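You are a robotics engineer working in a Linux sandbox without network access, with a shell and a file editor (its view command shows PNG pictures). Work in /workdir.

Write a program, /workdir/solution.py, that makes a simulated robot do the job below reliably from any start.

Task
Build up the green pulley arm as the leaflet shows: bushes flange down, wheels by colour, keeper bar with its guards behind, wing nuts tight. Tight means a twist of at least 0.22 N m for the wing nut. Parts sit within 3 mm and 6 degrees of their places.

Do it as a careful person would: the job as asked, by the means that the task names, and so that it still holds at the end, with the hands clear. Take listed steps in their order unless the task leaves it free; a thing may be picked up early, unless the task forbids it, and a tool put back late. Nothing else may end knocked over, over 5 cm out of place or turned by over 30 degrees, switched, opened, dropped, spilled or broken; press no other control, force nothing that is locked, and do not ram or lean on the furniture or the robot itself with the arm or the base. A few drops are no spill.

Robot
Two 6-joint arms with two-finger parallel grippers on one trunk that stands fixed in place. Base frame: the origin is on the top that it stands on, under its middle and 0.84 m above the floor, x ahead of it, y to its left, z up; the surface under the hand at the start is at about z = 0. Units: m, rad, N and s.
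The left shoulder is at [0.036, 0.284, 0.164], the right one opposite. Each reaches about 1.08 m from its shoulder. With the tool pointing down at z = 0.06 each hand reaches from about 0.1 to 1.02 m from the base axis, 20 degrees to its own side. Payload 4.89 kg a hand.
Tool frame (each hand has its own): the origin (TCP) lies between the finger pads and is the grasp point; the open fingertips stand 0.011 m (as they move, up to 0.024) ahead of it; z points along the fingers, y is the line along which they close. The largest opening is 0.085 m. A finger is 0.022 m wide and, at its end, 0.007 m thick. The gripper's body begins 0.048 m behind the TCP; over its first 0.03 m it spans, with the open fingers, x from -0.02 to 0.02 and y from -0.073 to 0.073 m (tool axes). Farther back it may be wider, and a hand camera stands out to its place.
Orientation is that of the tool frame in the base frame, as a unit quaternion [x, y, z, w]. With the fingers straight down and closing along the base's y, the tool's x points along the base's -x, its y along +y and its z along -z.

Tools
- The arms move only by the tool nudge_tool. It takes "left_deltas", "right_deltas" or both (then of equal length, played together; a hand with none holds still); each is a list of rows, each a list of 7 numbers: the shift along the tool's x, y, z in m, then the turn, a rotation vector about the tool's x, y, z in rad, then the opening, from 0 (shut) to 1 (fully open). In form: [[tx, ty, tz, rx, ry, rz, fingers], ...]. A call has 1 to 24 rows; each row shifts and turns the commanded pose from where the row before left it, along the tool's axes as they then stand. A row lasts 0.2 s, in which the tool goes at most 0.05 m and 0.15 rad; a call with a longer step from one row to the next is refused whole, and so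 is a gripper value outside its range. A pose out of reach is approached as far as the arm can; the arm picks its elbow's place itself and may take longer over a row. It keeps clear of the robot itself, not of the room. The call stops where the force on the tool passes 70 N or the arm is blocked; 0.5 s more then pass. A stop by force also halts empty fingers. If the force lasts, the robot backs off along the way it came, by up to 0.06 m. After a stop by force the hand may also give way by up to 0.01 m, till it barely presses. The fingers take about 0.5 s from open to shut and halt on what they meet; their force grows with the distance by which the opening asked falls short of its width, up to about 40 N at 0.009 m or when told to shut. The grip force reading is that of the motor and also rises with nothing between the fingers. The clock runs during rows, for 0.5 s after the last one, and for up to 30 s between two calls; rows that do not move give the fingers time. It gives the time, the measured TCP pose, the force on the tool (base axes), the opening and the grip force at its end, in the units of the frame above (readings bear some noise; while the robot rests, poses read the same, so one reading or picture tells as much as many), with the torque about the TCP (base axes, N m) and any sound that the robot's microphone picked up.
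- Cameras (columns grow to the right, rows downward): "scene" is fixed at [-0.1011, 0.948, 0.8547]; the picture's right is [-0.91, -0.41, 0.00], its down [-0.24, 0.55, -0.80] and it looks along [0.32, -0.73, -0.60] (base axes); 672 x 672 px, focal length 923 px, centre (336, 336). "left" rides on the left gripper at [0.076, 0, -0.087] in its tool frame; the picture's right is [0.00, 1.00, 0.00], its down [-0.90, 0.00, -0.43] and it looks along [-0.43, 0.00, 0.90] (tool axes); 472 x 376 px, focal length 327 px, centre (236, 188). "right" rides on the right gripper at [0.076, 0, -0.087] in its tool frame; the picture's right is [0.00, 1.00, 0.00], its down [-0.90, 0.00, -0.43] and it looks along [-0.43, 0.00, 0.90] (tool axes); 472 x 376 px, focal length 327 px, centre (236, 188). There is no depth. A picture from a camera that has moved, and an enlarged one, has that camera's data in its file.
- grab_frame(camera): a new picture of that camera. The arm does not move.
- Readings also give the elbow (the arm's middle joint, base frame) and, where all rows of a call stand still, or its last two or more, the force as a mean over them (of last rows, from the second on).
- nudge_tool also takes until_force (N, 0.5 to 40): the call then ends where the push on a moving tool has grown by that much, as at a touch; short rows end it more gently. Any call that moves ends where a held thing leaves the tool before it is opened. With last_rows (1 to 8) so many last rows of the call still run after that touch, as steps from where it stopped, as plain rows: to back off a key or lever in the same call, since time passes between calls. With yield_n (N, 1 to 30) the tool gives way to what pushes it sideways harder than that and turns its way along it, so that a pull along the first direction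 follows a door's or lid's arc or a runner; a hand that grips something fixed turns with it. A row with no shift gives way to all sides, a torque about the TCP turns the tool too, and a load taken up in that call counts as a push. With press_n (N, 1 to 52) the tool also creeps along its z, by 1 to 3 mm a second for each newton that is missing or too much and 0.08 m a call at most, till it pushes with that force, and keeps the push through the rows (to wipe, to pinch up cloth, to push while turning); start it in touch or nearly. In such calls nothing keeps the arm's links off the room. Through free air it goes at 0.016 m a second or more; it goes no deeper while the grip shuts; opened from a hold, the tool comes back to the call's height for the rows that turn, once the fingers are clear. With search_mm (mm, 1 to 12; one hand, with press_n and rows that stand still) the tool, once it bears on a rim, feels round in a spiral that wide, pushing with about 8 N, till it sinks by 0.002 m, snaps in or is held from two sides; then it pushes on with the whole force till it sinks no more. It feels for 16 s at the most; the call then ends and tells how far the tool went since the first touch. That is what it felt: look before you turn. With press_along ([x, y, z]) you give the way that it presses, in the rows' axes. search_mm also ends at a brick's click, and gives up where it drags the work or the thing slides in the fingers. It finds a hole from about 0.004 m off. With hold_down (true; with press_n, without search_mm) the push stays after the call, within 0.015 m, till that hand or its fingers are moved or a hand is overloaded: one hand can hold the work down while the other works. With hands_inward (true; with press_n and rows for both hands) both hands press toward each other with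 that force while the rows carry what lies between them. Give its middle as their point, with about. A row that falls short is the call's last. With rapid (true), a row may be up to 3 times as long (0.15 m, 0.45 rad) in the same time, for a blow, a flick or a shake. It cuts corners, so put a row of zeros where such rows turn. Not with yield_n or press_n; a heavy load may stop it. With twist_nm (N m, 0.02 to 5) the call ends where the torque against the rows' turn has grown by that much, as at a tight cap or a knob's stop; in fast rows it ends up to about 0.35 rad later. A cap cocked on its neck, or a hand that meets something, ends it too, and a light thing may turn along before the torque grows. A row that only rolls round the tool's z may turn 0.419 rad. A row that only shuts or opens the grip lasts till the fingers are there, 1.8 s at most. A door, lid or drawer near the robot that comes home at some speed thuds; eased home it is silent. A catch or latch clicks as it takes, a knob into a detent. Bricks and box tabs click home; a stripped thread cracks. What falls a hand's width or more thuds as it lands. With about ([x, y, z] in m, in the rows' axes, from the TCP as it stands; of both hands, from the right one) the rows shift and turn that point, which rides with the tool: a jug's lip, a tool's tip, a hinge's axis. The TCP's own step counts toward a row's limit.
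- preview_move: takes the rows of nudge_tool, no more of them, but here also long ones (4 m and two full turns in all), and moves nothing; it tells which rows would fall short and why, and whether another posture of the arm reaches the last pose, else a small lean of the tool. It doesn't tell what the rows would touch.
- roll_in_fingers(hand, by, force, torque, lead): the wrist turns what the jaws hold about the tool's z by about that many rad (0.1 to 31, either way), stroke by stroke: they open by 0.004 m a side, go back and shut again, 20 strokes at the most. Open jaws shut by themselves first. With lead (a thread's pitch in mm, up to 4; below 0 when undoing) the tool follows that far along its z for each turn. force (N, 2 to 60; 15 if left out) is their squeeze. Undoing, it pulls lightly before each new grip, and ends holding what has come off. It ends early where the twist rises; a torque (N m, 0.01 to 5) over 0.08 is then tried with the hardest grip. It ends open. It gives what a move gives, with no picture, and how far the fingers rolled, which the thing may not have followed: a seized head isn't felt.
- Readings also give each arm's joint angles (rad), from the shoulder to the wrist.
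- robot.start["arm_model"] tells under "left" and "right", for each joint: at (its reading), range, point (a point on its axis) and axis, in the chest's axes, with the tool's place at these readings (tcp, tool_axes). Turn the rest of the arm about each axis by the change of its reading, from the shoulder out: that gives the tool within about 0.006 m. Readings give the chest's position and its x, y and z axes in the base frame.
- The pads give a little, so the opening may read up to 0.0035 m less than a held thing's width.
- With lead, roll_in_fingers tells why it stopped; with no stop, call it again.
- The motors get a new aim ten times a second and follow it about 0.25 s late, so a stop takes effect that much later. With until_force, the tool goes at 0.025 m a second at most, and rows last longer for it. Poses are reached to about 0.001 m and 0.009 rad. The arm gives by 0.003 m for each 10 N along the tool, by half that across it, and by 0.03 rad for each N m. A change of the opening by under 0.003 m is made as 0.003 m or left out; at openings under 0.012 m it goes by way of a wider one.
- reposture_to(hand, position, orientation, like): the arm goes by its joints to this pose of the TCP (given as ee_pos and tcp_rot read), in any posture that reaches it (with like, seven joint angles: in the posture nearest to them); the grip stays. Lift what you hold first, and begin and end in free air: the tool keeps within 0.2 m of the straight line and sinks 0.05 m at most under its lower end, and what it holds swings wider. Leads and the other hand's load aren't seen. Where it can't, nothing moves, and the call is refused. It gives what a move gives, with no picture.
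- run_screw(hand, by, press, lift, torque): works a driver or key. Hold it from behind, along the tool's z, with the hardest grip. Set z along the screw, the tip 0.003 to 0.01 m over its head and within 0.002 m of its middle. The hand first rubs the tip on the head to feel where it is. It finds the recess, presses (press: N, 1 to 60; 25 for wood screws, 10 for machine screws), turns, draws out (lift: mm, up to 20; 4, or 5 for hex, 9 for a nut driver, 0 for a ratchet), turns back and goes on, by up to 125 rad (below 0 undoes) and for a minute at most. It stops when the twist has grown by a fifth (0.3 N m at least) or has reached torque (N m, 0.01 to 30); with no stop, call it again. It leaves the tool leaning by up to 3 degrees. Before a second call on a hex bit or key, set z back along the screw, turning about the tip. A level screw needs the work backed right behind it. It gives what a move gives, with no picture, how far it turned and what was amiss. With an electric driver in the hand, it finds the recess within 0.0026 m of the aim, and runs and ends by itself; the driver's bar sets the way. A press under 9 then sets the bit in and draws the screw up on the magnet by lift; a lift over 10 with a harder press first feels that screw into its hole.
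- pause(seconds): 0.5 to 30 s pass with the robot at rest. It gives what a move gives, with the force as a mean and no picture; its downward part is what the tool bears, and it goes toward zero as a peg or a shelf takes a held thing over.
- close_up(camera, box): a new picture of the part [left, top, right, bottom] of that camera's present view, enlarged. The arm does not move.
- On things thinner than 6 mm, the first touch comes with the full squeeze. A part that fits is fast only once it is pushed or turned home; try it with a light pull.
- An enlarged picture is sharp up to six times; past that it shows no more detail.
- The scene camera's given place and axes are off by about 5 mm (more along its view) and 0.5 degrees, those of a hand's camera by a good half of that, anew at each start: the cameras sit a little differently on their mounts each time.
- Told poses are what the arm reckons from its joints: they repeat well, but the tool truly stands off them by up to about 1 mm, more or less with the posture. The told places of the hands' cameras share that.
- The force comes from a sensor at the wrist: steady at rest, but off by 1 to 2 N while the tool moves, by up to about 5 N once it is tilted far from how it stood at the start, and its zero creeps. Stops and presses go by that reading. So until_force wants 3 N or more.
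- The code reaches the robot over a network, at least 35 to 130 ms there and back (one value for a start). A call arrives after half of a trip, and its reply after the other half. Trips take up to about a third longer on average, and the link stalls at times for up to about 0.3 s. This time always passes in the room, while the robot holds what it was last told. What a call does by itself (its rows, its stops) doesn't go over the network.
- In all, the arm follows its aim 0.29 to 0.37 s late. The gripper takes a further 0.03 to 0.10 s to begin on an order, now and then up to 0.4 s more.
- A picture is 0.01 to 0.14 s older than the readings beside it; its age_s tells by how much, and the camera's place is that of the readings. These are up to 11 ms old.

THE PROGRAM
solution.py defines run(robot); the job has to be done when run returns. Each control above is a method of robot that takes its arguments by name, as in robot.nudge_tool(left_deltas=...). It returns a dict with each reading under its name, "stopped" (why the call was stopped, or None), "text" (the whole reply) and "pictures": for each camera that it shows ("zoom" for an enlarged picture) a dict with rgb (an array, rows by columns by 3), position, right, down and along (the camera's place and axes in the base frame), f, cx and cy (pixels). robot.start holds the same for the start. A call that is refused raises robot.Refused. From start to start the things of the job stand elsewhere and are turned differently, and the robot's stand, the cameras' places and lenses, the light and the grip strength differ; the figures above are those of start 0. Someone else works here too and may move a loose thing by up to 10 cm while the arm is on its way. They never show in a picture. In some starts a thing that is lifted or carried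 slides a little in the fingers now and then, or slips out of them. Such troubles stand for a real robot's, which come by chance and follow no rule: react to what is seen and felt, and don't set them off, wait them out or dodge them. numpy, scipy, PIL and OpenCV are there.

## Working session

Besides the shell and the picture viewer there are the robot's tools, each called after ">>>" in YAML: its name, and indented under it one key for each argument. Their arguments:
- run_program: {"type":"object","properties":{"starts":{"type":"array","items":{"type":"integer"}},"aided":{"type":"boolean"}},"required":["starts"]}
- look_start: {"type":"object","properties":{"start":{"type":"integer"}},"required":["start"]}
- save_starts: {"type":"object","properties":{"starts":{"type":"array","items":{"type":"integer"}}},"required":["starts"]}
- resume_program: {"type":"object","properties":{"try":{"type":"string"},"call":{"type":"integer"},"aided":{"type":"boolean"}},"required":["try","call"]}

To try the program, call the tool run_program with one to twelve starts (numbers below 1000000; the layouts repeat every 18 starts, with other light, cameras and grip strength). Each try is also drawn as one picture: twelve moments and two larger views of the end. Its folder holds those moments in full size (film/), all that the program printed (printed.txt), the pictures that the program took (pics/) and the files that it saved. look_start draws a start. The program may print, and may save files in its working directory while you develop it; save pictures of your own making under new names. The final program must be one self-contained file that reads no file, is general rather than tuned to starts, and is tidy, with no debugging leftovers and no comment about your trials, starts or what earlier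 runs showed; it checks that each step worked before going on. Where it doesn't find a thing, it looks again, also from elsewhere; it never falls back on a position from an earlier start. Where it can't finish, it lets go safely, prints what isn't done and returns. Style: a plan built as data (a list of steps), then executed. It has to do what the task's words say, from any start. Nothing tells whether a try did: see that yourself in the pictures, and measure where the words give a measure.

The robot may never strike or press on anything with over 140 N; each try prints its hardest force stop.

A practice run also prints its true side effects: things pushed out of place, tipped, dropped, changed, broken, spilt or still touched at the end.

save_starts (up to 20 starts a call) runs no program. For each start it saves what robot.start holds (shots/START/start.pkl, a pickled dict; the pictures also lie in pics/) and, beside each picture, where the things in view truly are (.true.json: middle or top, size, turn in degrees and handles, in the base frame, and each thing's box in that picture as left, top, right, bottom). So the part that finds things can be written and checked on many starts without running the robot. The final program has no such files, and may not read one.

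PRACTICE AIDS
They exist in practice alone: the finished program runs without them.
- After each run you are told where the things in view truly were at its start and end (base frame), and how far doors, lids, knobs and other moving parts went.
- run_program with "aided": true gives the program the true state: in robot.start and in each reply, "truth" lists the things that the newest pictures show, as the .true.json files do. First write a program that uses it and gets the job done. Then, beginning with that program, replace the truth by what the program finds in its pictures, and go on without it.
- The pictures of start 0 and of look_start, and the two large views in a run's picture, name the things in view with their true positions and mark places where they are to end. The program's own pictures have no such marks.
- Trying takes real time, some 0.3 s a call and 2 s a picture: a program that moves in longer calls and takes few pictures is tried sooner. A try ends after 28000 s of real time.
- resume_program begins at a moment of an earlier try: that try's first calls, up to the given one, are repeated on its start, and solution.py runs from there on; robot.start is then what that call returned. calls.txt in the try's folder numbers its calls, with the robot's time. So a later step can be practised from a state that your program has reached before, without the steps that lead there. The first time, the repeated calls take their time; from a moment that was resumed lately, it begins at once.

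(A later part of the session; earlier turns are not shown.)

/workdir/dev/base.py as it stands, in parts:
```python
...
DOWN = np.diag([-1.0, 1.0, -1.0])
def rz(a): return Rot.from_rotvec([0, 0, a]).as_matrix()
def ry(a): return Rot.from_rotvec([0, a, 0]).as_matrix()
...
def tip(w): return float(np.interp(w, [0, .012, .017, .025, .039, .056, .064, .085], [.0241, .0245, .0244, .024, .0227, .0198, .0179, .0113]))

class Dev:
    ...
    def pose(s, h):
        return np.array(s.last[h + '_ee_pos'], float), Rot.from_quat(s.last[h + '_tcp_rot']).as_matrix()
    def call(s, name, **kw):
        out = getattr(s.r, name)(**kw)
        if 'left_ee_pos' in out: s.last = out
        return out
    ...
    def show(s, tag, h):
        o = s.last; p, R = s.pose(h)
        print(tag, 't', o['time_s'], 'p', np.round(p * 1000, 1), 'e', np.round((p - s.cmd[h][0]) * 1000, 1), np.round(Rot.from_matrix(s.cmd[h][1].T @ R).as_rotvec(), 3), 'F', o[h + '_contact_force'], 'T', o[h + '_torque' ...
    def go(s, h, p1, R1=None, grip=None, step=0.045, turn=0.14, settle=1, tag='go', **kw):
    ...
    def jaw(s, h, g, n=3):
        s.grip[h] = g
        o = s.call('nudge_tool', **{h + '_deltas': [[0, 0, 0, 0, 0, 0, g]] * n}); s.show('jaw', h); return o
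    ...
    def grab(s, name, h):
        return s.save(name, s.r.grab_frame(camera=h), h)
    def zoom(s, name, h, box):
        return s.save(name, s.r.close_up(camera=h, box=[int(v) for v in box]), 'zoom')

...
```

```bash
cd /workdir && tail -2 runs/009_start1/calls.txt; cat > dev/e9.py <<'EOF'
def run(robot):
    d = Dev(robot); h = 'left'
    d.cmd[h] = (d.cmd[h][0], DOWN)
    studs = [np.array([0.232, 0.1425 - 0.08 * i]) for i in range(4)]
    def tr(tag):
        d.grab('t', h)
        print('   TRUTH', tag, [(t['name'][:6], t['centre'], t['yaw'], t['tilt']) for t in d.truth if 'yaw' in t and t['centre'][0] < .28 and t['name'][:5] in ('green', 'wing ', 'black')])
    def extra(o): print('   ', o['text'].split('chest axes')[1].split('\n')[1:])
    R = rz(-np.pi / 2) @ DOWN
    d.go(h, [0.345, 0.055, 0.12], R, grip=0.55)
    d.go(h, [0.345, 0.055, 0.021 + tip(.026)], R, step=0.02)
    d.jaw(h, 0.0)
    d.go(h, [0.345, 0.055, 0.12], R, step=0.03)
    d.go(h, [0.232, 0.0225, 0.12], R)
    d.go(h, [0.232, 0.0225, 0.065 + 0.022], R, step=0.01)
    d.go(h, [0.232, 0.0225, 0.042 + 0.022], R, step=0.002, until_force=8, tag='insert')
    d.jaw(h, 0.55)
    d.go(h, [0.232, 0.0225, 0.12], R)
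    b = (0.433, 0.025); s = studs[1]
    d.go(h, [*b, 0.12], DOWN, grip=0.4)
    tr('bar')
    d.go(h, [*b, 0.006 + tip(.017)], DOWN, step=0.02)
    d.jaw(h, 0.0)
    d.go(h, [*b, 0.11], DOWN, step=0.02)
    d.go(h, [*s, 0.11], DOWN)
    d.go(h, [*s, 0.064 + 0.0264], DOWN, step=0.01)
    d.go(h, [*s, 0.050 + 0.0264], DOWN, step=0.001, until_force=4, tag='touch')
    for k in range(20):
        p0, R0 = d.cmd[h]
        o = d.call('nudge_tool', left_deltas=[[0, 0, 0.000625 / 12, 0, 0, np.pi / 12, 0]] * 12, twist_nm=0.12, **({'press_n': 5} if k < 1 else {}))
        d.cmd[h] = (p0 - [0, 0, 0.000625], R0 @ rz(np.pi))
        d.show(f'turn {k}', h); extra(o)
        if o['stopped']: break
        o = d.call('nudge_tool', left_deltas=[[0, 0, 0, 0, 0, 0, 0.6]] * 2 + [[0, 0, 0, 0, 0, -np.pi / 8, 0.6]] * 8)
        d.cmd[h] = (d.cmd[h][0], R0); d.show('back', h)
        if k % 3 == 0: tr(k)
        d.jaw(h, 0.0, 1)
    tr('snug')
    for k in range(10):
        o = d.call('nudge_tool', left_deltas=[[0, 0, 0, 0, 0, 0.02, 0]] * 2 + [[0, 0, 0, 0, 0, 0, 0]] * 2)
        d.show(f'creep {k}', h); extra(o)
        if k % 3 == 0: tr(k)
        if abs(o['left_torque'][2]) > 0.45: break
    tr('end')
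EOF
cat dev/base.py dev/e9.py > solution.py
```

```text
113 184.1 s grab_frame
114 185.2 s nudge_tool
```

>>> resume_program:
  try: "009_start1"
  call: 114
  aided: true

```text
start 1: the program ran to its end; ended at 294 s after 58 calls; force stops 0; side effects: line nut is still touched; line keeper is still touched; picture: runs/010_start1/film.png
truly, at the start (base frame, m): green pulley arm middle [0.232, 0.055, 0.043], turned -90.0 degrees; brass bush middle [0.348, 0.29, 0.015], turned -90.0 degrees; red pulley wheel middle [0.43, -0.091, 0.012], turned -90.0 degrees; brass bush middle [0.348, 0.24, 0.015], turned -90.0 degrees; yellow pulley wheel middle [0.43, 0.283, 0.012], turned -90.0 degrees; brass bush middle [0.433, 0.14, 0.015], turned -90.0 degrees; white pulley wheel middle [0.43, -0.173, 0.012], turned -90.0 degrees; brass bush middle [0.433, 0.085, 0.015], turned -90.0 degrees; blue pulley wheel middle [0.43, 0.201, 0.012], turned -90.0 degrees; black keeper bar middle [0.356, 0.055, 0.018], turned -90.0 degrees; wing nut middle [0.433, 0.025, 0.015], turned 180.0 degrees; wing nut middle [0.433, -0.033, 0.015], turned 180.0 degrees; wing nut middle [0.334, -0.136, 0.013], turned 148.0 degrees; wing nut middle [0.348, -0.181, 0.015], turned 180.0 degrees; lid middle [0.573, -0.306, 0.18], turned 92.0 degrees; spray bottle trigger middle [0.65, 0.233, 0.225], turned to -0.0 degrees (shut 0.0, open 20.0)
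truly, at the end (base frame, m): green pulley arm middle [0.231, 0.056, 0.043], turned -90.0 degrees; red pulley wheel middle [0.232, 0.143, 0.035], turned -90.0 degrees; yellow pulley wheel middle [0.232, 0.063, 0.035], turned -90.0 degrees; white pulley wheel middle [0.231, -0.018, 0.035], turned -91.0 degrees; blue pulley wheel middle [0.232, -0.097, 0.035], turned -91.0 degrees; black keeper bar middle [0.242, 0.023, 0.043], turned -91.0 degrees; wing nut middle [0.232, 0.063, 0.066], turned 171.0 degrees; wing nut middle [0.433, -0.033, 0.015], turned 180.0 degrees; wing nut middle [0.337, -0.138, 0.012], turned 147.0 degrees; wing nut middle [0.348, -0.181, 0.015], turned 180.0 degrees; long beige tray middle [0.388, 0.055, 0.011], turned -90.0 degrees; bag sealer arm middle [0.48, -0.408, 0.159], turned to -0.0 degrees (shut 0.0, open 24.0); lid middle [0.573, -0.306, 0.18], turned 92.0 degrees; press stud middle [0.38, 0.37, 0.003], turned 90.0 degrees; sponge middle [0.53, 0.25, 0.016]; hand wash bottle middle [0.573, -0.306, 0.094], turned 92.0 degrees
truly, parts that move: spray bottle trigger turns from 0 (shut) to 20 (open) degrees: -0 at the start, -0 to -0 on the way, -0 at the end; bag sealer arm turns from 0 (shut) to 24 (open) degrees: -0 at the start, -0 to -0 on the way, -0 at the end
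que grew by the amount asked; the commanded pose is now the measured one']
   TRUTH snug [('green ', [0.231, 0.056, 0.043], -90.0, 0), ('black ', [0.243, 0.023, 0.043], -90.0, 0), ('wing n', [0.232, 0.063, 0.066], -166.0, 0)]
creep 0 t 279.8 p [231.   62.7  78.3] e [-1.   0.2 -4.1] [ 0.001 -0.003 -0.194] F [0.5, -0.3, 0.1] T [0.04, 0.03, 0.04] w 0.0168 40.6 j6 -2.169  
    []
   TRUTH 0 [('green ', [0.231, 0.056, 0.043], -90.0, 0), ('black ', [0.243, 0.023, 0.043], -90.0, 0), ('wing n', [0.232, 0.063, 0.066], -168.0, 0)]
creep 1 t 281.4 p [231.   62.8  78.3] e [-1.   0.3 -4.1] [ 0.001 -0.003 -0.154] F [0.3, -0.8, -0.2] T [0.11, 0.02, 0.04] w 0.0168 40.9 j6 -2.211  
    []
creep 2 t 283.0 p [231.   62.8  78.3] e [-1.   0.3 -4.1] [ 0.001 -0.001 -0.112] F [0.1, -0.9, 0.3] T [0.14, -0.01, 0.05] w 0.0168 40.2 j6 -2.251  
    []
creep 3 t 284.5 p [231.   62.8  78.3] e [-1.   0.3 -4.1] [ 0.001 -0.001 -0.07 ] F [-0.1, -0.9, 1.2] T [0.13, -0.04, 0.04] w 0.0168 40.9 j6 -2.293  
    []
   TRUTH 3 [('green ', [0.231, 0.056, 0.043], -90.0, 0), ('black ', [0.243, 0.023, 0.043], -90.0, 0), ('wing n', [0.232, 0.063, 0.066], -175.0, 0)]
creep 4 t 286.2 p [231.   62.8  78.3] e [-1.   0.3 -4.1] [ 0.001 -0.001 -0.032] F [0.8, -0.5, 0.6] T [0.06, 0.07, 0.05] w 0.0168 40.2 j6 -2.332  
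    []
creep 5 t 287.8 p [231.   62.8  78.3] e [-1.   0.3 -4.1] [ 0.001 -0.001  0.006] F [-1.0, -0.5, 0.7] T [0.07, -0.18, 0.05] w 0.0168 40.8 j6 -2.37  
    []
creep 6 t 289.4 p [231.   62.8  78.3] e [-1.   0.3 -4.1] [ 0.001 -0.001  0.048] F [0.0, -0.6, 0.9] T [0.1, -0.02, 0.07] w 0.0168 40.7 j6 -2.41  
    []
   TRUTH 6 [('green ', [0.231, 0.056, 0.043], -90.0, 0), ('black ', [0.243, 0.023, 0.043], -91.0, 0), ('wing n', [0.232, 0.063, 0.066], 178.0, 0)]
creep 7 t 291.0 p [231.   62.9  78.3] e [-1.   0.4 -4.1] [ 0.001 -0.001  0.09 ] F [0.0, -0.5, 0.5] T [0.08, -0.03, 0.06] w 0.0168 40.8 j6 -2.452  
    []
creep 8 t 292.5 p [231.   62.9  78.3] e [-1.   0.4 -4.1] [ 0.001 -0.001  0.128] F [0.3, -1.3, 0.5] T [0.17, 0.0, 0.08] w 0.0168 41.2 j6 -2.491  
    []
creep 9 t 294.1 p [231.   62.9  78.3] e [-1.   0.4 -4.1] [ 0.001 -0.001  0.166] F [-0.5, -0.5, 0.6] T [0.07, -0.1, 0.07] w 0.0168 41.0 j6 -2.529  
    []
   TRUTH 9 [('green ', [0.231, 0.056, 0.043], -90.0, 0), ('black ', [0.242, 0.023, 0.043], -91.0, 0), ('wing n', [0.232, 0.063, 0.066], 171.0, 0)]
   TRUTH end [('green ', [0.231, 0.056, 0.043], -90.0, 0), ('black ', [0.242, 0.023, 0.043], -91.0, 0), ('wing n', [0.232, 0.063, 0.066], 171.0, 0)]
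```

```bash
cd /workdir && grep -vE "^go|^lift|^    \[\]" runs/010_start1/printed.txt | cut -c1-200
```

```text
jaw t 191.8 p [345.5  54.6  45. ] e [ 0.4 -0.3  0.1] [ 0.    -0.001  0.004] F [0.5, -0.3, 1.0] T [-0.02, 0.03, 0.01] w 0.0259 41.2 j6 -0.963  
insert t 199.8 p [232.4  22.1  70. ] e [ 0.4 -0.4  0. ] [ 0.003 -0.003  0.005] F [-0.6, -1.0, 0.8] T [0.09, -0.13, 0.01] w 0.0259 40.4 j6 -0.73 stopped in row 12 (left hand): the force on the tool cha
jaw t 201.3 p [232.4  22.1  70. ] e [ 0.4 -0.4  0. ] [ 0.003 -0.003 -0.003] F [-0.3, -0.3, 1.1] T [0.04, -0.07, -0.01] w 0.0469 0.0 j6 -0.723  
   TRUTH bar [('green ', [0.232, 0.055, 0.043], -90.0, 0), ('black ', [0.243, 0.022, 0.043], -90.0, 0)]
jaw t 209.6 p [433.6  25.3  30.9] e [0.5 0.2 0.4] [-0.001  0.     0.   ] F [-0.3, 0.3, 0.4] T [-0.01, -0.03, -0.01] w 0.0168 40.3 j6 0.564  
touch t 216.0 p [232.   63.   87.4] e [ 0.   0.5 -0. ] [ 0.001 -0.005  0.   ] F [-0.2, 0.1, 0.7] T [0.2, -0.06, 0.01] w 0.0168 40.8 j6 0.778 stopped in row 4 (left hand): the force on the tool changed
turn 0 t 219.9 p [231.4  62.8  86.9] e [-0.6  0.3  0.1] [-0.001 -0.003  0.004] F [-2.5, 2.7, 4.5] T [0.21, 0.12, 0.03] w 0.0168 40.5 j6 -2.368  
back t 223.2 p [232.4  62.1  85.8] e [ 0.4 -0.4 -1. ] [ 0.003  0.001 -0.002] F [-0.2, -1.5, 0.7] T [0.22, -0.06, -0.01] w 0.0508 0.1 j6 0.777  
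   TRUTH 0 [('green ', [0.232, 0.055, 0.043], -90.0, 0), ('black ', [0.243, 0.022, 0.043], -90.0, 0), ('wing n', [0.232, 0.063, 0.071], 1.0, 0)]
jaw t 224.7 p [232.3  62.5  85.9] e [ 0.3 -0.  -0.9] [0.001 0.001 0.002] F [-0.1, -1.3, 0.7] T [0.23, -0.03, 0.0] w 0.0168 40.7 j6 0.775  
turn 1 t 227.8 p [231.3  62.6  85. ] e [-0.7  0.1 -1.2] [ 0.001 -0.003  0.004] F [-5.1, -0.3, 3.9] T [-0.02, 0.1, 0.03] w 0.0168 40.7 j6 -2.368  
back t 231.2 p [232.7  62.7  84. ] e [ 0.7  0.2 -2.2] [-0.005 -0.005  0.   ] F [-0.5, -0.6, 1.0] T [0.11, -0.09, -0.01] w 0.0508 0.0 j6 0.78  
jaw t 232.5 p [232.4  62.9  84.2] e [ 0.4  0.4 -2. ] [-0.005 -0.003  0.002] F [-1.5, 0.8, 1.7] T [0.15, 0.02, -0.01] w 0.0168 40.7 j6 0.778  
turn 2 t 236.1 p [231.2  63.   83.9] e [-0.8  0.5 -1.6] [ 0.001 -0.005  0.006] F [-2.7, 1.9, 3.9] T [0.15, 0.04, 0.02] w 0.0168 40.9 j6 -2.37  
back t 239.4 p [232.   62.5  83.2] e [ 0.  -0.  -2.3] [-0.003 -0.003 -0.004] F [-0.5, -0.5, 0.4] T [0.08, -0.1, -0.01] w 0.0508 0.1 j6 0.784  
jaw t 240.6 p [232.   62.8  83.2] e [ 0.   0.3 -2.3] [-0.005 -0.003 -0.002] F [-0.3, 1.2, 0.8] T [0.05, -0.04, -0.02] w 0.0168 41.2 j6 0.782  
turn 3 t 244.5 p [231.7  62.8  82.7] e [-0.3  0.3 -2.2] [-0.001 -0.001  0.004] F [-2.3, 2.4, 3.4] T [0.11, 0.08, 0.04] w 0.0168 40.9 j6 -2.368  
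back t 248.1 p [232.2  62.6  82.4] e [ 0.2  0.1 -2.5] [-0.001 -0.007  0.002] F [0.2, -1.1, 0.4] T [0.16, 0.01, -0.01] w 0.0508 0.1 j6 0.778  
   TRUTH 3 [('green ', [0.232, 0.055, 0.043], -90.0, 0), ('black ', [0.243, 0.022, 0.043], -90.0, 0), ('wing n', [0.232, 0.063, 0.069], -179.0, 0)]
jaw t 249.4 p [232.2  62.8  82.4] e [ 0.2  0.3 -2.5] [-0.001 -0.007  0.002] F [0.1, 0.9, 1.1] T [0.12, 0.04, -0.01] w 0.0168 40.6 j6 0.778  
turn 4 t 253.4 p [231.3  62.6  81.6] e [-0.7  0.1 -2.7] [-0.001 -0.003  0.004] F [-2.7, 2.3, 4.5] T [0.26, 0.15, 0.01] w 0.0168 40.6 j6 -2.368  
back t 256.9 p [231.9  62.4  80.3] e [-0.1 -0.1 -4. ] [-0.005 -0.003  0.002] F [-0.5, -0.9, 0.3] T [0.14, -0.09, -0.01] w 0.0508 0.2 j6 0.778  
jaw t 258.1 p [232.   62.9  80.6] e [ 0.   0.4 -3.7] [-0.003  0.003  0.002] F [-1.0, 1.7, 1.2] T [0.21, -0.08, -0.02] w 0.0168 40.4 j6 0.775  
turn 5 t 262.1 p [231.3  62.9  80. ] e [-0.7  0.4 -3.7] [ 0.001 -0.003  0.006] F [-2.8, 2.3, 3.2] T [0.11, 0.01, 0.03] w 0.0168 40.6 j6 -2.368  
back t 265.0 p [232.1  62.3  79.7] e [ 0.1 -0.2 -4. ] [-0.003 -0.003 -0.006] F [-0.3, -1.6, 1.2] T [0.24, -0.07, -0.01] w 0.0508 0.0 j6 0.785  
jaw t 266.4 p [231.9  62.8  79.7] e [-0.1  0.3 -4. ] [-0.005 -0.001  0.004] F [-0.9, 0.6, 2.1] T [0.31, -0.01, 0.01] w 0.0168 41.0 j6 0.777  
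turn 6 t 269.9 p [231.2  63.   79. ] e [-0.8  0.5 -4. ] [ 0.001 -0.005  0.002] F [-4.3, 3.5, 4.7] T [0.01, -0.13, 0.03] w 0.0168 40.7 j6 -2.367  
back t 273.2 p [232.1  62.5  78.7] e [ 0.1 -0.  -4.3] [-0.001 -0.003 -0.002] F [-0.4, 0.2, 0.2] T [-0.03, -0.08, -0.02] w 0.0508 0.0 j6 0.78  
   TRUTH 6 [('green ', [0.232, 0.056, 0.043], -90.0, 0), ('black ', [0.243, 0.023, 0.043], -90.0, 0), ('wing n', [0.232, 0.063, 0.067], 0.0, 0)]
jaw t 274.5 p [231.9  63.   78.9] e [-0.1  0.5 -4.1] [-0.003 -0.003  0.002] F [-0.6, 1.8, 1.1] T [0.13, 0.03, -0.02] w 0.0168 40.3 j6 0.778  
turn 7 t 278.1 p [231.   62.7  78.3] e [-1.   0.2 -4.1] [ 0.001 -0.003 -0.226] F [0.1, 0.1, 1.4] T [0.06, -0.01, -0.07] w 0.0168 41.0 j6 -2.136 stopped in row 12 (left hand): the torque grew by the am
    ['stopped in row 12 (left hand): the torque grew by the amount asked; the commanded pose is now the measured one']
   TRUTH snug [('green ', [0.231, 0.056, 0.043], -90.0, 0), ('black ', [0.243, 0.023, 0.043], -90.0, 0), ('wing n', [0.232, 0.063, 0.066], -166.0, 0)]
creep 0 t 279.8 p [231.   62.7  78.3] e [-1.   0.2 -4.1] [ 0.001 -0.003 -0.194] F [0.5, -0.3, 0.1] T [0.04, 0.03, 0.04] w 0.0168 40.6 j6 -2.169  
   TRUTH 0 [('green ', [0.231, 0.056, 0.043], -90.0, 0), ('black ', [0.243, 0.023, 0.043], -90.0, 0), ('wing n', [0.232, 0.063, 0.066], -168.0, 0)]
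creep 1 t 281.4 p [231.   62.8  78.3] e [-1.   0.3 -4.1] [ 0.001 -0.003 -0.154] F [0.3, -0.8, -0.2] T [0.11, 0.02, 0.04] w 0.0168 40.9 j6 -2.211  
creep 2 t 283.0 p [231.   62.8  78.3] e [-1.   0.3 -4.1] [ 0.001 -0.001 -0.112] F [0.1, -0.9, 0.3] T [0.14, -0.01, 0.05] w 0.0168 40.2 j6 -2.251  
creep 3 t 284.5 p [231.   62.8  78.3] e [-1.   0.3 -4.1] [ 0.001 -0.001 -0.07 ] F [-0.1, -0.9, 1.2] T [0.13, -0.04, 0.04] w 0.0168 40.9 j6 -2.293  
   TRUTH 3 [('green ', [0.231, 0.056, 0.043], -90.0, 0), ('black ', [0.243, 0.023, 0.043], -90.0, 0), ('wing n', [0.232, 0.063, 0.066], -175.0, 0)]
creep 4 t 286.2 p [231.   62.8  78.3] e [-1.   0.3 -4.1] [ 0.001 -0.001 -0.032] F [0.8, -0.5, 0.6] T [0.06, 0.07, 0.05] w 0.0168 40.2 j6 -2.332  
creep 5 t 287.8 p [231.   62.8  78.3] e [-1.   0.3 -4.1] [ 0.001 -0.001  0.006] F [-1.0, -0.5, 0.7] T [0.07, -0.18, 0.05] w 0.0168 40.8 j6 -2.37  
creep 6 t 289.4 p [231.   62.8  78.3] e [-1.   0.3 -4.1] [ 0.001 -0.001  0.048] F [0.0, -0.6, 0.9] T [0.1, -0.02, 0.07] w 0.0168 40.7 j6 -2.41  
   TRUTH 6 [('green ', [0.231, 0.056, 0.043], -90.0, 0), ('black ', [0.243, 0.023, 0.043], -91.0, 0), ('wing n', [0.232, 0.063, 0.066], 178.0, 0)]
creep 7 t 291.0 p [231.   62.9  78.3] e [-1.   0.4 -4.1] [ 0.001 -0.001  0.09 ] F [0.0, -0.5, 0.5] T [0.08, -0.03, 0.06] w 0.0168 40.8 j6 -2.452  
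creep 8 t 292.5 p [231.   62.9  78.3] e [-1.   0.4 -4.1] [ 0.001 -0.001  0.128] F [0.3, -1.3, 0.5] T [0.17, 0.0, 0.08] w 0.0168 41.2 j6 -2.491  
creep 9 t 294.1 p [231.   62.9  78.3] e [-1.   0.4 -4.1] [ 0.001 -0.001  0.166] F [-0.5, -0.5, 0.6] T [0.07, -0.1, 0.07] w 0.0168 41.0 j6 -2.529  
   TRUTH 9 [('green ', [0.231, 0.056, 0.043], -90.0, 0), ('black ', [0.242, 0.023, 0.043], -91.0, 0), ('wing n', [0.232, 0.063, 0.066], 171.0, 0)]
   TRUTH end [('green ', [0.231, 0.056, 0.043], -90.0, 0), ('black ', [0.242, 0.023, 0.043], -91.0, 0), ('wing n', [0.232, 0.063, 0.066], 171.0, 0)]
```

```bash
cd /workdir && tail -42 runs/010_start1/calls.txt | head -32 | tr '\n' ';'; cat > dev/e10.py <<'EOF'
def run(robot):
    d = Dev(robot); h = 'left'
    def tr(tag):
        d.grab('t', h)
        print('   TRUTH', tag, [(t['name'][:6], t['centre'], t['yaw'], t['tilt']) for t in d.truth if 'yaw' in t and t['centre'][0] < .28 and t['name'][:5] in ('green', 'wing ', 'black')])
    def extra(o): print('   ', o['text'].split('chest axes')[1].split('\n')[1:])
    p, R = d.pose(h)
    yaw = math.atan2(-R[1, 0], -R[0, 0]); R0 = rz(yaw + np.pi) @ DOWN
    d.jaw(h, 0.6, 2)
    d.go(h, [0.232, 0.063, 0.082], rz(yaw) @ DOWN)
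    o = d.call('nudge_tool', left_deltas=[[0, 0, 0, 0, 0, -np.pi / 8, 0.6]] * 8); d.cmd[h] = (d.cmd[h][0], R0); d.show('back', h)
    for k in range(5):
        d.jaw(h, 0.0, 1)
        o = d.call('nudge_tool', left_deltas=[[0, 0, 0, 0, 0, np.pi / 16, 0]] * 16, twist_nm=0.12)
        d.cmd[h] = (d.cmd[h][0], R0 @ rz(np.pi))
        d.show(f'turn {k}', h); extra(o)
        if o['stopped']: break
        o = d.call('nudge_tool', left_deltas=[[0, 0, 0, 0, 0, 0, 0.6]] * 2 + [[0, 0, 0, 0, 0, -np.pi / 8, 0.6]] * 8)
        d.cmd[h] = (d.cmd[h][0], R0); d.show('back', h)
    tr('snug')
    for k in range(16):
        o = d.call('nudge_tool', left_deltas=[[0, 0, 0, 0, 0, 0.025, 0]] * 2 + [[0, 0, 0, 0, 0, 0, 0]] * 2)
        d.show(f'creep {k}', h); extra(o)
        if k % 3 == 2: tr(k)
        if abs(o['left_torque'][2]) > 0.7: break
    tr('end')
EOF
cat dev/base.py dev/e10.py > solution.py
```

```text
131 216.0 s nudge_tool;132 219.9 s nudge_tool;133 223.2 s nudge_tool;134 223.4 s grab_frame;135 224.7 s nudge_tool;136 227.8 s nudge_tool;137 231.2 s nudge_tool;138 232.5 s nudge_tool;139 236.1 s nudge_tool;140 239.4 s nudge_tool;141 240.6 s nudge_tool;142 244.5 s nudge_tool;143 248.1 s nudge_tool;144 248.3 s grab_frame;145 249.4 s nudge_tool;146 253.4 s nudge_tool;147 256.9 s nudge_tool;148 258.1 s nudge_tool;149 262.1 s nudge_tool;150 265.0 s nudge_tool;151 266.4 s nudge_tool;152 269.9 s nudge_tool;153 273.2 s nudge_tool;154 273.4 s grab_frame;155 274.5 s nudge_tool;156 278.1 s nudge_tool;157 278.3 s grab_frame;158 279.8 s nudge_tool;159 279.9 s grab_frame;160 281.4 s nudge_tool;161 283.0 s nudge_tool;162 284.5 s nudge_tool;
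```

>>> resume_program:
  try: "010_start1"
  call: 171
  aided: true

```text
start 1: the program ran to its end; ended at 349 s after 34 calls; force stops 0; side effects: line nut is still touched; picture: runs/011_start1/film.png
truly, at the start (base frame, m): green pulley arm middle [0.232, 0.055, 0.043], turned -90.0 degrees; brass bush middle [0.348, 0.29, 0.015], turned -90.0 degrees; red pulley wheel middle [0.43, -0.091, 0.012], turned -90.0 degrees; brass bush middle [0.348, 0.24, 0.015], turned -90.0 degrees; yellow pulley wheel middle [0.43, 0.283, 0.012], turned -90.0 degrees; brass bush middle [0.433, 0.14, 0.015], turned -90.0 degrees; white pulley wheel middle [0.43, -0.173, 0.012], turned -90.0 degrees; brass bush middle [0.433, 0.085, 0.015], turned -90.0 degrees; blue pulley wheel middle [0.43, 0.201, 0.012], turned -90.0 degrees; black keeper bar middle [0.356, 0.055, 0.018], turned -90.0 degrees; wing nut middle [0.433, 0.025, 0.015], turned 180.0 degrees; wing nut middle [0.433, -0.033, 0.015], turned 180.0 degrees; wing nut middle [0.334, -0.136, 0.013], turned 148.0 degrees; wing nut middle [0.348, -0.181, 0.015], turned 180.0 degrees; lid middle [0.573, -0.306, 0.18], turned 92.0 degrees; spray bottle trigger middle [0.65, 0.233, 0.225], turned to -0.0 degrees (shut 0.0, open 20.0)
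truly, at the end (base frame, m): green pulley arm middle [0.231, 0.056, 0.043], turned -90.0 degrees; red pulley wheel middle [0.232, 0.143, 0.035], turned -90.0 degrees; yellow pulley wheel middle [0.231, 0.063, 0.035], turned -91.0 degrees; white pulley wheel middle [0.231, -0.018, 0.035], turned -91.0 degrees; blue pulley wheel middle [0.231, -0.097, 0.035], turned -91.0 degrees; black keeper bar middle [0.242, 0.022, 0.043], turned -91.0 degrees; wing nut middle [0.231, 0.063, 0.064], turned 20.0 degrees; wing nut middle [0.433, -0.033, 0.015], turned 180.0 degrees; wing nut middle [0.337, -0.138, 0.012], turned 147.0 degrees; wing nut middle [0.348, -0.181, 0.015], turned 180.0 degrees; long beige tray middle [0.388, 0.055, 0.011], turned -90.0 degrees; bag sealer arm middle [0.48, -0.408, 0.159], turned to -0.0 degrees (shut 0.0, open 24.0); lid middle [0.573, -0.306, 0.18], turned 92.0 degrees; press stud middle [0.38, 0.37, 0.003], turned 90.0 degrees; sponge middle [0.53, 0.25, 0.016]; hand wash bottle middle [0.573, -0.306, 0.094], turned 92.0 degrees
truly, parts that move: spray bottle trigger turns from 0 (shut) to 20 (open) degrees: -0 at the start, -0 to -0 on the way, -0 at the end; bag sealer arm turns from 0 (shut) to 24 (open) degrees: -0 at the start, -0 to -0 on the way, -0 at the end
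F [0.3, -0.5, 1.1] T [0.02, 0.06, 0.21] w 0.0161 41.3 j6 -1.993  
    []
creep 5 t 332.7 p [231.7  63.   81.6] e [-0.3  0.1 -0.4] [ 0.004 -0.002 -0.491] F [-0.7, -0.6, 1.5] T [0.03, -0.01, 0.22] w 0.0161 40.7 j6 -2.04  
    []
   TRUTH 5 [('green ', [0.231, 0.056, 0.043], -90.0, 0), ('black ', [0.242, 0.022, 0.043], -91.0, 0), ('wing n', [0.231, 0.063, 0.064], 44.0, 0)]
creep 6 t 334.4 p [231.7  63.   81.6] e [-0.3  0.1 -0.4] [ 0.004 -0.002 -0.443] F [0.2, -2.4, 0.3] T [0.23, -0.13, 0.15] w 0.0161 40.6 j6 -2.087  
    []
creep 7 t 335.9 p [231.6  62.9  81.6] e [-0.4  0.  -0.4] [ 0.004 -0.002 -0.389] F [-0.4, 0.2, 0.9] T [-0.12, 0.08, 0.31] w 0.0161 40.4 j6 -2.142  
    []
creep 8 t 337.4 p [231.6  62.9  81.6] e [-0.4  0.  -0.4] [ 0.004 -0.002 -0.344] F [0.1, -1.3, 0.5] T [0.06, -0.06, 0.22] w 0.0161 40.7 j6 -2.185  
    []
   TRUTH 8 [('green ', [0.231, 0.056, 0.043], -90.0, 0), ('black ', [0.242, 0.022, 0.043], -91.0, 0), ('wing n', [0.231, 0.063, 0.064], 37.0, 0)]
creep 9 t 339.1 p [231.5  62.9  81.6] e [-0.5  0.  -0.4] [ 0.002 -0.002 -0.294] F [-0.9, -1.8, 1.2] T [0.19, -0.22, 0.28] w 0.0161 40.6 j6 -2.236  
    []
creep 10 t 340.6 p [231.5  62.9  81.6] e [-0.5  0.  -0.4] [ 0.002 -0.002 -0.246] F [0.4, -0.3, 1.8] T [-0.1, 0.18, 0.46] w 0.0161 41.0 j6 -2.283  
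    []
creep 11 t 342.1 p [231.5  62.9  81.6] e [-0.5  0.  -0.4] [-0.    -0.002 -0.194] F [0.2, -0.1, 1.8] T [0.09, 0.0, 0.49] w 0.0161 40.8 j6 -2.335  
    []
   TRUTH 11 [('green ', [0.231, 0.056, 0.043], -90.0, 0), ('black ', [0.242, 0.022, 0.043], -91.0, 0), ('wing n', [0.231, 0.063, 0.064], 29.0, 0)]
creep 12 t 343.8 p [231.4  62.9  81.6] e [-0.6  0.  -0.4] [ 0.     0.    -0.146] F [0.0, -0.2, 1.5] T [0.1, 0.1, 0.6] w 0.0164 40.5 j6 -2.384  
    []
creep 13 t 345.3 p [231.4  63.   81.6] e [-0.6  0.1 -0.4] [-0.002  0.    -0.102] F [-0.4, -1.1, 0.2] T [-0.07, 0.01, 0.45] w 0.0164 40.6 j6 -2.429  
    []
creep 14 t 346.9 p [231.4  63.   81.6] e [-0.6  0.1 -0.4] [-0.002  0.    -0.05 ] F [0.0, -0.5, 1.0] T [0.24, -0.05, 0.64] w 0.0164 40.6 j6 -2.48  
    []
   TRUTH 14 [('green ', [0.231, 0.056, 0.043], -90.0, 0), ('black ', [0.242, 0.022, 0.043], -91.0, 0), ('wing n', [0.231, 0.063, 0.064], 22.0, 0)]
creep 15 t 348.5 p [231.5  63.   81.6] e [-0.5  0.1 -0.4] [-0.002 -0.002 -0.004] F [0.7, -1.0, 1.9] T [0.15, 0.24, 0.72] w 0.0164 40.5 j6 -2.527  
    []
   TRUTH end [('green ', [0.231, 0.056, 0.043], -90.0, 0), ('black ', [0.242, 0.022, 0.043], -91.0, 0), ('wing n', [0.231, 0.063, 0.064], 20.0, 0)]
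```

```bash
cd /workdir && grep -vE "^lift|^    \[\]" runs/011_start1/printed.txt | cut -c1-200
```

```text
jaw t 295.6 p [231.2  63.2  78.3] e [ 0.   0.  -0.1] [0. 0. 0.] F [-0.2, -1.0, 1.1] T [0.13, -0.05, -0.02] w 0.0508 0.0 j6 -2.529  
go t 296.7 p [232.1  62.5  82.2] e [ 0.1 -0.5  0.2] [0. 0. 0.] F [-0.1, -0.7, 0.6] T [0.11, -0.03, -0.03] w 0.0508 0.0 j6 -2.529  
back t 299.0 p [232.1  62.6  82. ] e [ 0.1 -0.3 -0. ] [ 0.002  0.004 -0.002] F [0.5, -1.6, 1.2] T [0.21, 0.04, -0.02] w 0.0508 0.1 j6 0.613  
jaw t 300.3 p [231.8  63.   81.7] e [-0.2  0.1 -0.4] [0.    0.006 0.   ] F [0.1, 1.2, 1.9] T [0.24, 0.09, -0.03] w 0.0168 40.4 j6 0.611  
turn 0 t 305.9 p [231.2  63.1  81.4] e [-0.8  0.2 -0.6] [ 0.003 -0.006  0.004] F [-1.7, 1.3, 0.3] T [0.08, 0.02, 0.02] w 0.0168 40.6 j6 -2.534  
back t 308.8 p [231.7  62.6  81.8] e [-0.3 -0.3 -0.3] [-0.004  0.002  0.002] F [-0.4, -0.5, 0.4] T [0.06, -0.09, -0.02] w 0.0508 0.0 j6 0.613  
jaw t 310.1 p [231.5  63.   81.9] e [-0.5  0.1 -0.1] [-0.006  0.004  0.004] F [-1.1, 1.3, 1.2] T [0.22, -0.08, -0.02] w 0.0168 41.1 j6 0.609  
turn 1 t 314.9 p [230.8  63.1  81.2] e [-1.2  0.2 -0.9] [ 0.006 -0.004  0.002] F [-2.8, 2.4, 0.3] T [0.1, -0.1, 0.02] w 0.0168 40.6 j6 -2.529  
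back t 317.8 p [231.9  62.4  81.9] e [-0.1 -0.5 -0.1] [-0.002  0.    -0.002] F [0.5, -0.6, 1.0] T [0.07, 0.04, -0.01] w 0.0508 0.0 j6 0.614  
jaw t 319.1 p [232.1  62.7  82. ] e [ 0.1 -0.2 -0. ] [-0.004  0.     0.   ] F [0.7, 1.7, 1.2] T [0.07, 0.01, 0.0] w 0.0168 41.2 j6 0.613  
turn 2 t 323.3 p [231.6  63.   81.7] e [-0.4  0.1 -0.4] [ 0.004 -0.004 -0.777] F [0.0, -1.3, 0.6] T [0.26, -0.02, -0.14] w 0.0157 40.7 j6 -1.754 stopped in row 14 (left hand): the torque grew by the a
    ['stopped in row 14 (left hand): the torque grew by the amount asked; the commanded pose is now the measured one']
   TRUTH snug [('green ', [0.231, 0.056, 0.043], -90.0, 0), ('black ', [0.242, 0.022, 0.043], -91.0, 0), ('wing n', [0.231, 0.063, 0.064], 57.0, 0)]
creep 0 t 325.0 p [231.6  63.   81.7] e [-0.4  0.1 -0.4] [ 0.004 -0.002 -0.736] F [0.5, -0.7, 0.7] T [0.09, 0.06, 0.12] w 0.0157 41.1 j6 -1.796  
creep 1 t 326.5 p [231.6  63.   81.7] e [-0.4  0.1 -0.4] [ 0.002 -0.002 -0.688] F [-0.2, -0.9, 0.8] T [0.19, -0.07, 0.11] w 0.0157 41.0 j6 -1.843  
creep 2 t 328.0 p [231.6  63.   81.7] e [-0.4  0.1 -0.4] [ 0.004 -0.002 -0.637] F [0.9, -1.3, 0.5] T [0.06, 0.02, 0.13] w 0.0157 40.6 j6 -1.894  
   TRUTH 2 [('green ', [0.231, 0.056, 0.043], -90.0, 0), ('black ', [0.242, 0.022, 0.043], -91.0, 0), ('wing n', [0.231, 0.063, 0.064], 50.0, 0)]
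creep 3 t 329.7 p [231.7  63.   81.6] e [-0.3  0.1 -0.4] [ 0.004 -0.002 -0.587] F [0.5, -0.4, 0.9] T [0.08, 0.05, 0.2] w 0.0161 40.6 j6 -1.944  
creep 4 t 331.2 p [231.7  63.   81.6] e [-0.3  0.1 -0.4] [ 0.004 -0.002 -0.538] F [0.3, -0.5, 1.1] T [0.02, 0.06, 0.21] w 0.0161 41.3 j6 -1.993  
creep 5 t 332.7 p [231.7  63.   81.6] e [-0.3  0.1 -0.4] [ 0.004 -0.002 -0.491] F [-0.7, -0.6, 1.5] T [0.03, -0.01, 0.22] w 0.0161 40.7 j6 -2.04  
   TRUTH 5 [('green ', [0.231, 0.056, 0.043], -90.0, 0), ('black ', [0.242, 0.022, 0.043], -91.0, 0), ('wing n', [0.231, 0.063, 0.064], 44.0, 0)]
creep 6 t 334.4 p [231.7  63.   81.6] e [-0.3  0.1 -0.4] [ 0.004 -0.002 -0.443] F [0.2, -2.4, 0.3] T [0.23, -0.13, 0.15] w 0.0161 40.6 j6 -2.087  
creep 7 t 335.9 p [231.6  62.9  81.6] e [-0.4  0.  -0.4] [ 0.004 -0.002 -0.389] F [-0.4, 0.2, 0.9] T [-0.12, 0.08, 0.31] w 0.0161 40.4 j6 -2.142  
creep 8 t 337.4 p [231.6  62.9  81.6] e [-0.4  0.  -0.4] [ 0.004 -0.002 -0.344] F [0.1, -1.3, 0.5] T [0.06, -0.06, 0.22] w 0.0161 40.7 j6 -2.185  
   TRUTH 8 [('green ', [0.231, 0.056, 0.043], -90.0, 0), ('black ', [0.242, 0.022, 0.043], -91.0, 0), ('wing n', [0.231, 0.063, 0.064], 37.0, 0)]
creep 9 t 339.1 p [231.5  62.9  81.6] e [-0.5  0.  -0.4] [ 0.002 -0.002 -0.294] F [-0.9, -1.8, 1.2] T [0.19, -0.22, 0.28] w 0.0161 40.6 j6 -2.236  
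creep 10 t 340.6 p [231.5  62.9  81.6] e [-0.5  0.  -0.4] [ 0.002 -0.002 -0.246] F [0.4, -0.3, 1.8] T [-0.1, 0.18, 0.46] w 0.0161 41.0 j6 -2.283  
creep 11 t 342.1 p [231.5  62.9  81.6] e [-0.5  0.  -0.4] [-0.    -0.002 -0.194] F [0.2, -0.1, 1.8] T [0.09, 0.0, 0.49] w 0.0161 40.8 j6 -2.335  
   TRUTH 11 [('green ', [0.231, 0.056, 0.043], -90.0, 0), ('black ', [0.242, 0.022, 0.043], -91.0, 0), ('wing n', [0.231, 0.063, 0.064], 29.0, 0)]
creep 12 t 343.8 p [231.4  62.9  81.6] e [-0.6  0.  -0.4] [ 0.     0.    -0.146] F [0.0, -0.2, 1.5] T [0.1, 0.1, 0.6] w 0.0164 40.5 j6 -2.384  
creep 13 t 345.3 p [231.4  63.   81.6] e [-0.6  0.1 -0.4] [-0.002  0.    -0.102] F [-0.4, -1.1, 0.2] T [-0.07, 0.01, 0.45] w 0.0164 40.6 j6 -2.429  
creep 14 t 346.9 p [231.4  63.   81.6] e [-0.6  0.1 -0.4] [-0.002  0.    -0.05 ] F [0.0, -0.5, 1.0] T [0.24, -0.05, 0.64] w 0.0164 40.6 j6 -2.48  
   TRUTH 14 [('green ', [0.231, 0.056, 0.043], -90.0, 0), ('black ', [0.242, 0.022, 0.043], -91.0, 0), ('wing n', [0.231, 0.063, 0.064], 22.0, 0)]
creep 15 t 348.5 p [231.5  63.   81.6] e [-0.5  0.1 -0.4] [-0.002 -0.002 -0.004] F [0.7, -1.0, 1.9] T [0.15, 0.24, 0.72] w 0.0164 40.5 j6 -2.527  
   TRUTH end [('green ', [0.231, 0.056, 0.043], -90.0, 0), ('black ', [0.242, 0.022, 0.043], -91.0, 0), ('wing n', [0.231, 0.063, 0.064], 20.0, 0)]
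```

```bash
cd /workdir && cat >> dev/base.py <<'EOF'

def mount_of(start, h):
    pic = start['pictures'][h]
    p, R = np.array(start[h + '_ee_pos']), Rot.from_quat(start[h + '_tcp_rot']).as_matrix()
    return R.T @ (pic['position'] - p), R.T @ np.column_stack([pic['right'], pic['down'], pic['along']])
def zoom_on(d, name, h, P, size):
    mp, mR = mount_of(d.r.start, h); p, R = d.pose(h)
    q = (R @ mR).T @ (np.array(P) - p - R @ mp); f = d.r.start['pictures'][h]['f']
    c = np.array([236, 188]) + f * q[:2] / q[2]
    w = min(472, max(79, size * f / q[2])); hh = w * 376 / 472
    l = np.clip(c[0] - w / 2, 0, 472 - w); t = np.clip(c[1] - hh / 2, 0, 376 - hh)
    return d.zoom(name, h, [l, t, l + w, t + hh])
EOF
cat > dev/c1.py <<'EOF'
def run(robot):
    d = Dev(robot); h = 'left'
    d.show = lambda *a: None
    print('mount', mount_of(robot.start, h))
    d.go('right', [*d.pose('right')[0][:2], 0.42], DOWN, settle=0)
    d.go('right', [0.40, -0.55, 0.42], DOWN, settle=0)
    d.go(h, [*d.pose(h)[0][:2], 0.42], DOWN, settle=0)
    d.go(h, [0.36, 0.02, 0.45], ry(0.22) @ DOWN)
    d.grab('survey', h); T = d.truth
    for i in range(3):
        for j in range(2):
            d.zoom(f's{i}{j}', h, [i * 148, j * 110, i * 148 + 176, j * 110 + 140])
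    get = lambda n: [np.array(t['centre']) for t in T if n in t['name']]
    arm = get('green pulley')[0]; bar = get('keeper')[0]
    d.go(h, [0.38, -0.02, 0.33], ry(-0.7) @ DOWN)
    d.grab('leaf', h)
    d.zoom('leafz', h, [40, 30, 300, 237])
    W = get('blue pulley')[0] + [0, 0, 0.008]
    views = [(0, 0, 0.075, 0), (1.5, 0, 0.075, 0), (-1.5, 0, 0.075, 0), (0, 0, 0.2, 0), (0, 0, 0.075, 0.05)]
    for k, (yaw, pitch, z, dx) in enumerate(views):
        d.go(h, [W[0] + dx, W[1], z], rz(yaw) @ DOWN, turn=0.14, settle=2)
        zoom_on(d, f'cal{k}', h, W, 0.085)
        if k == 3:
            d.zoom('fl', h, [20, 225, 170, 345]); d.zoom('fr', h, [302, 225, 452, 345])
    for k, pitch in ((5, 0.4), (6, -0.4)):
        R = ry(pitch) @ DOWN
        d.go(h, W - R @ np.array([0, 0, 0.07]), R, settle=2)
        zoom_on(d, f'cal{k}', h, W, 0.085)
    b = sorted(get('bush'), key=lambda p: p[1])[0]
    d.go(h, [b[0] + 0.03, b[1], 0.10], DOWN, grip=0.45, settle=3)
    zoom_on(d, 'bush', h, b, 0.07); d.zoom('fm', h, [136, 200, 336, 360])
    nuts = [t for t in T if 'wing' in t['name']]
    nuts.sort(key=lambda t: -t['tilt'])
    for k, t in enumerate(nuts[:2]):
        b = np.array(t['centre'])
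        d.go(h, [b[0] + 0.03, b[1], 0.10], DOWN)
        zoom_on(d, f'nut{k}', h, b, 0.08)
        if k == 0:
            d.go(h, [b[0] + 0.07, b[1], 0.11], DOWN)
            zoom_on(d, f'nutv', h, b, 0.08)
    d.go(h, [bar[0], bar[1], 0.16], DOWN, grip=1)
    d.grab('bar', h)
    for k, dy in ((0, 0.0875), (3, -0.1525)):
        S = np.array([arm[0], arm[1] + dy, 0.045])
        d.go(h, [S[0] + 0.035, S[1], 0.115], DOWN, grip=0.16)
        zoom_on(d, f'stud{k}', h, S, 0.09)
    d.go(h, [arm[0] + 0.03, arm[1], 0.22], DOWN, grip=1)
    d.grab('arm', h)
EOF
cat dev/base.py dev/c1.py > solution.py
```

```text
(no output)
```

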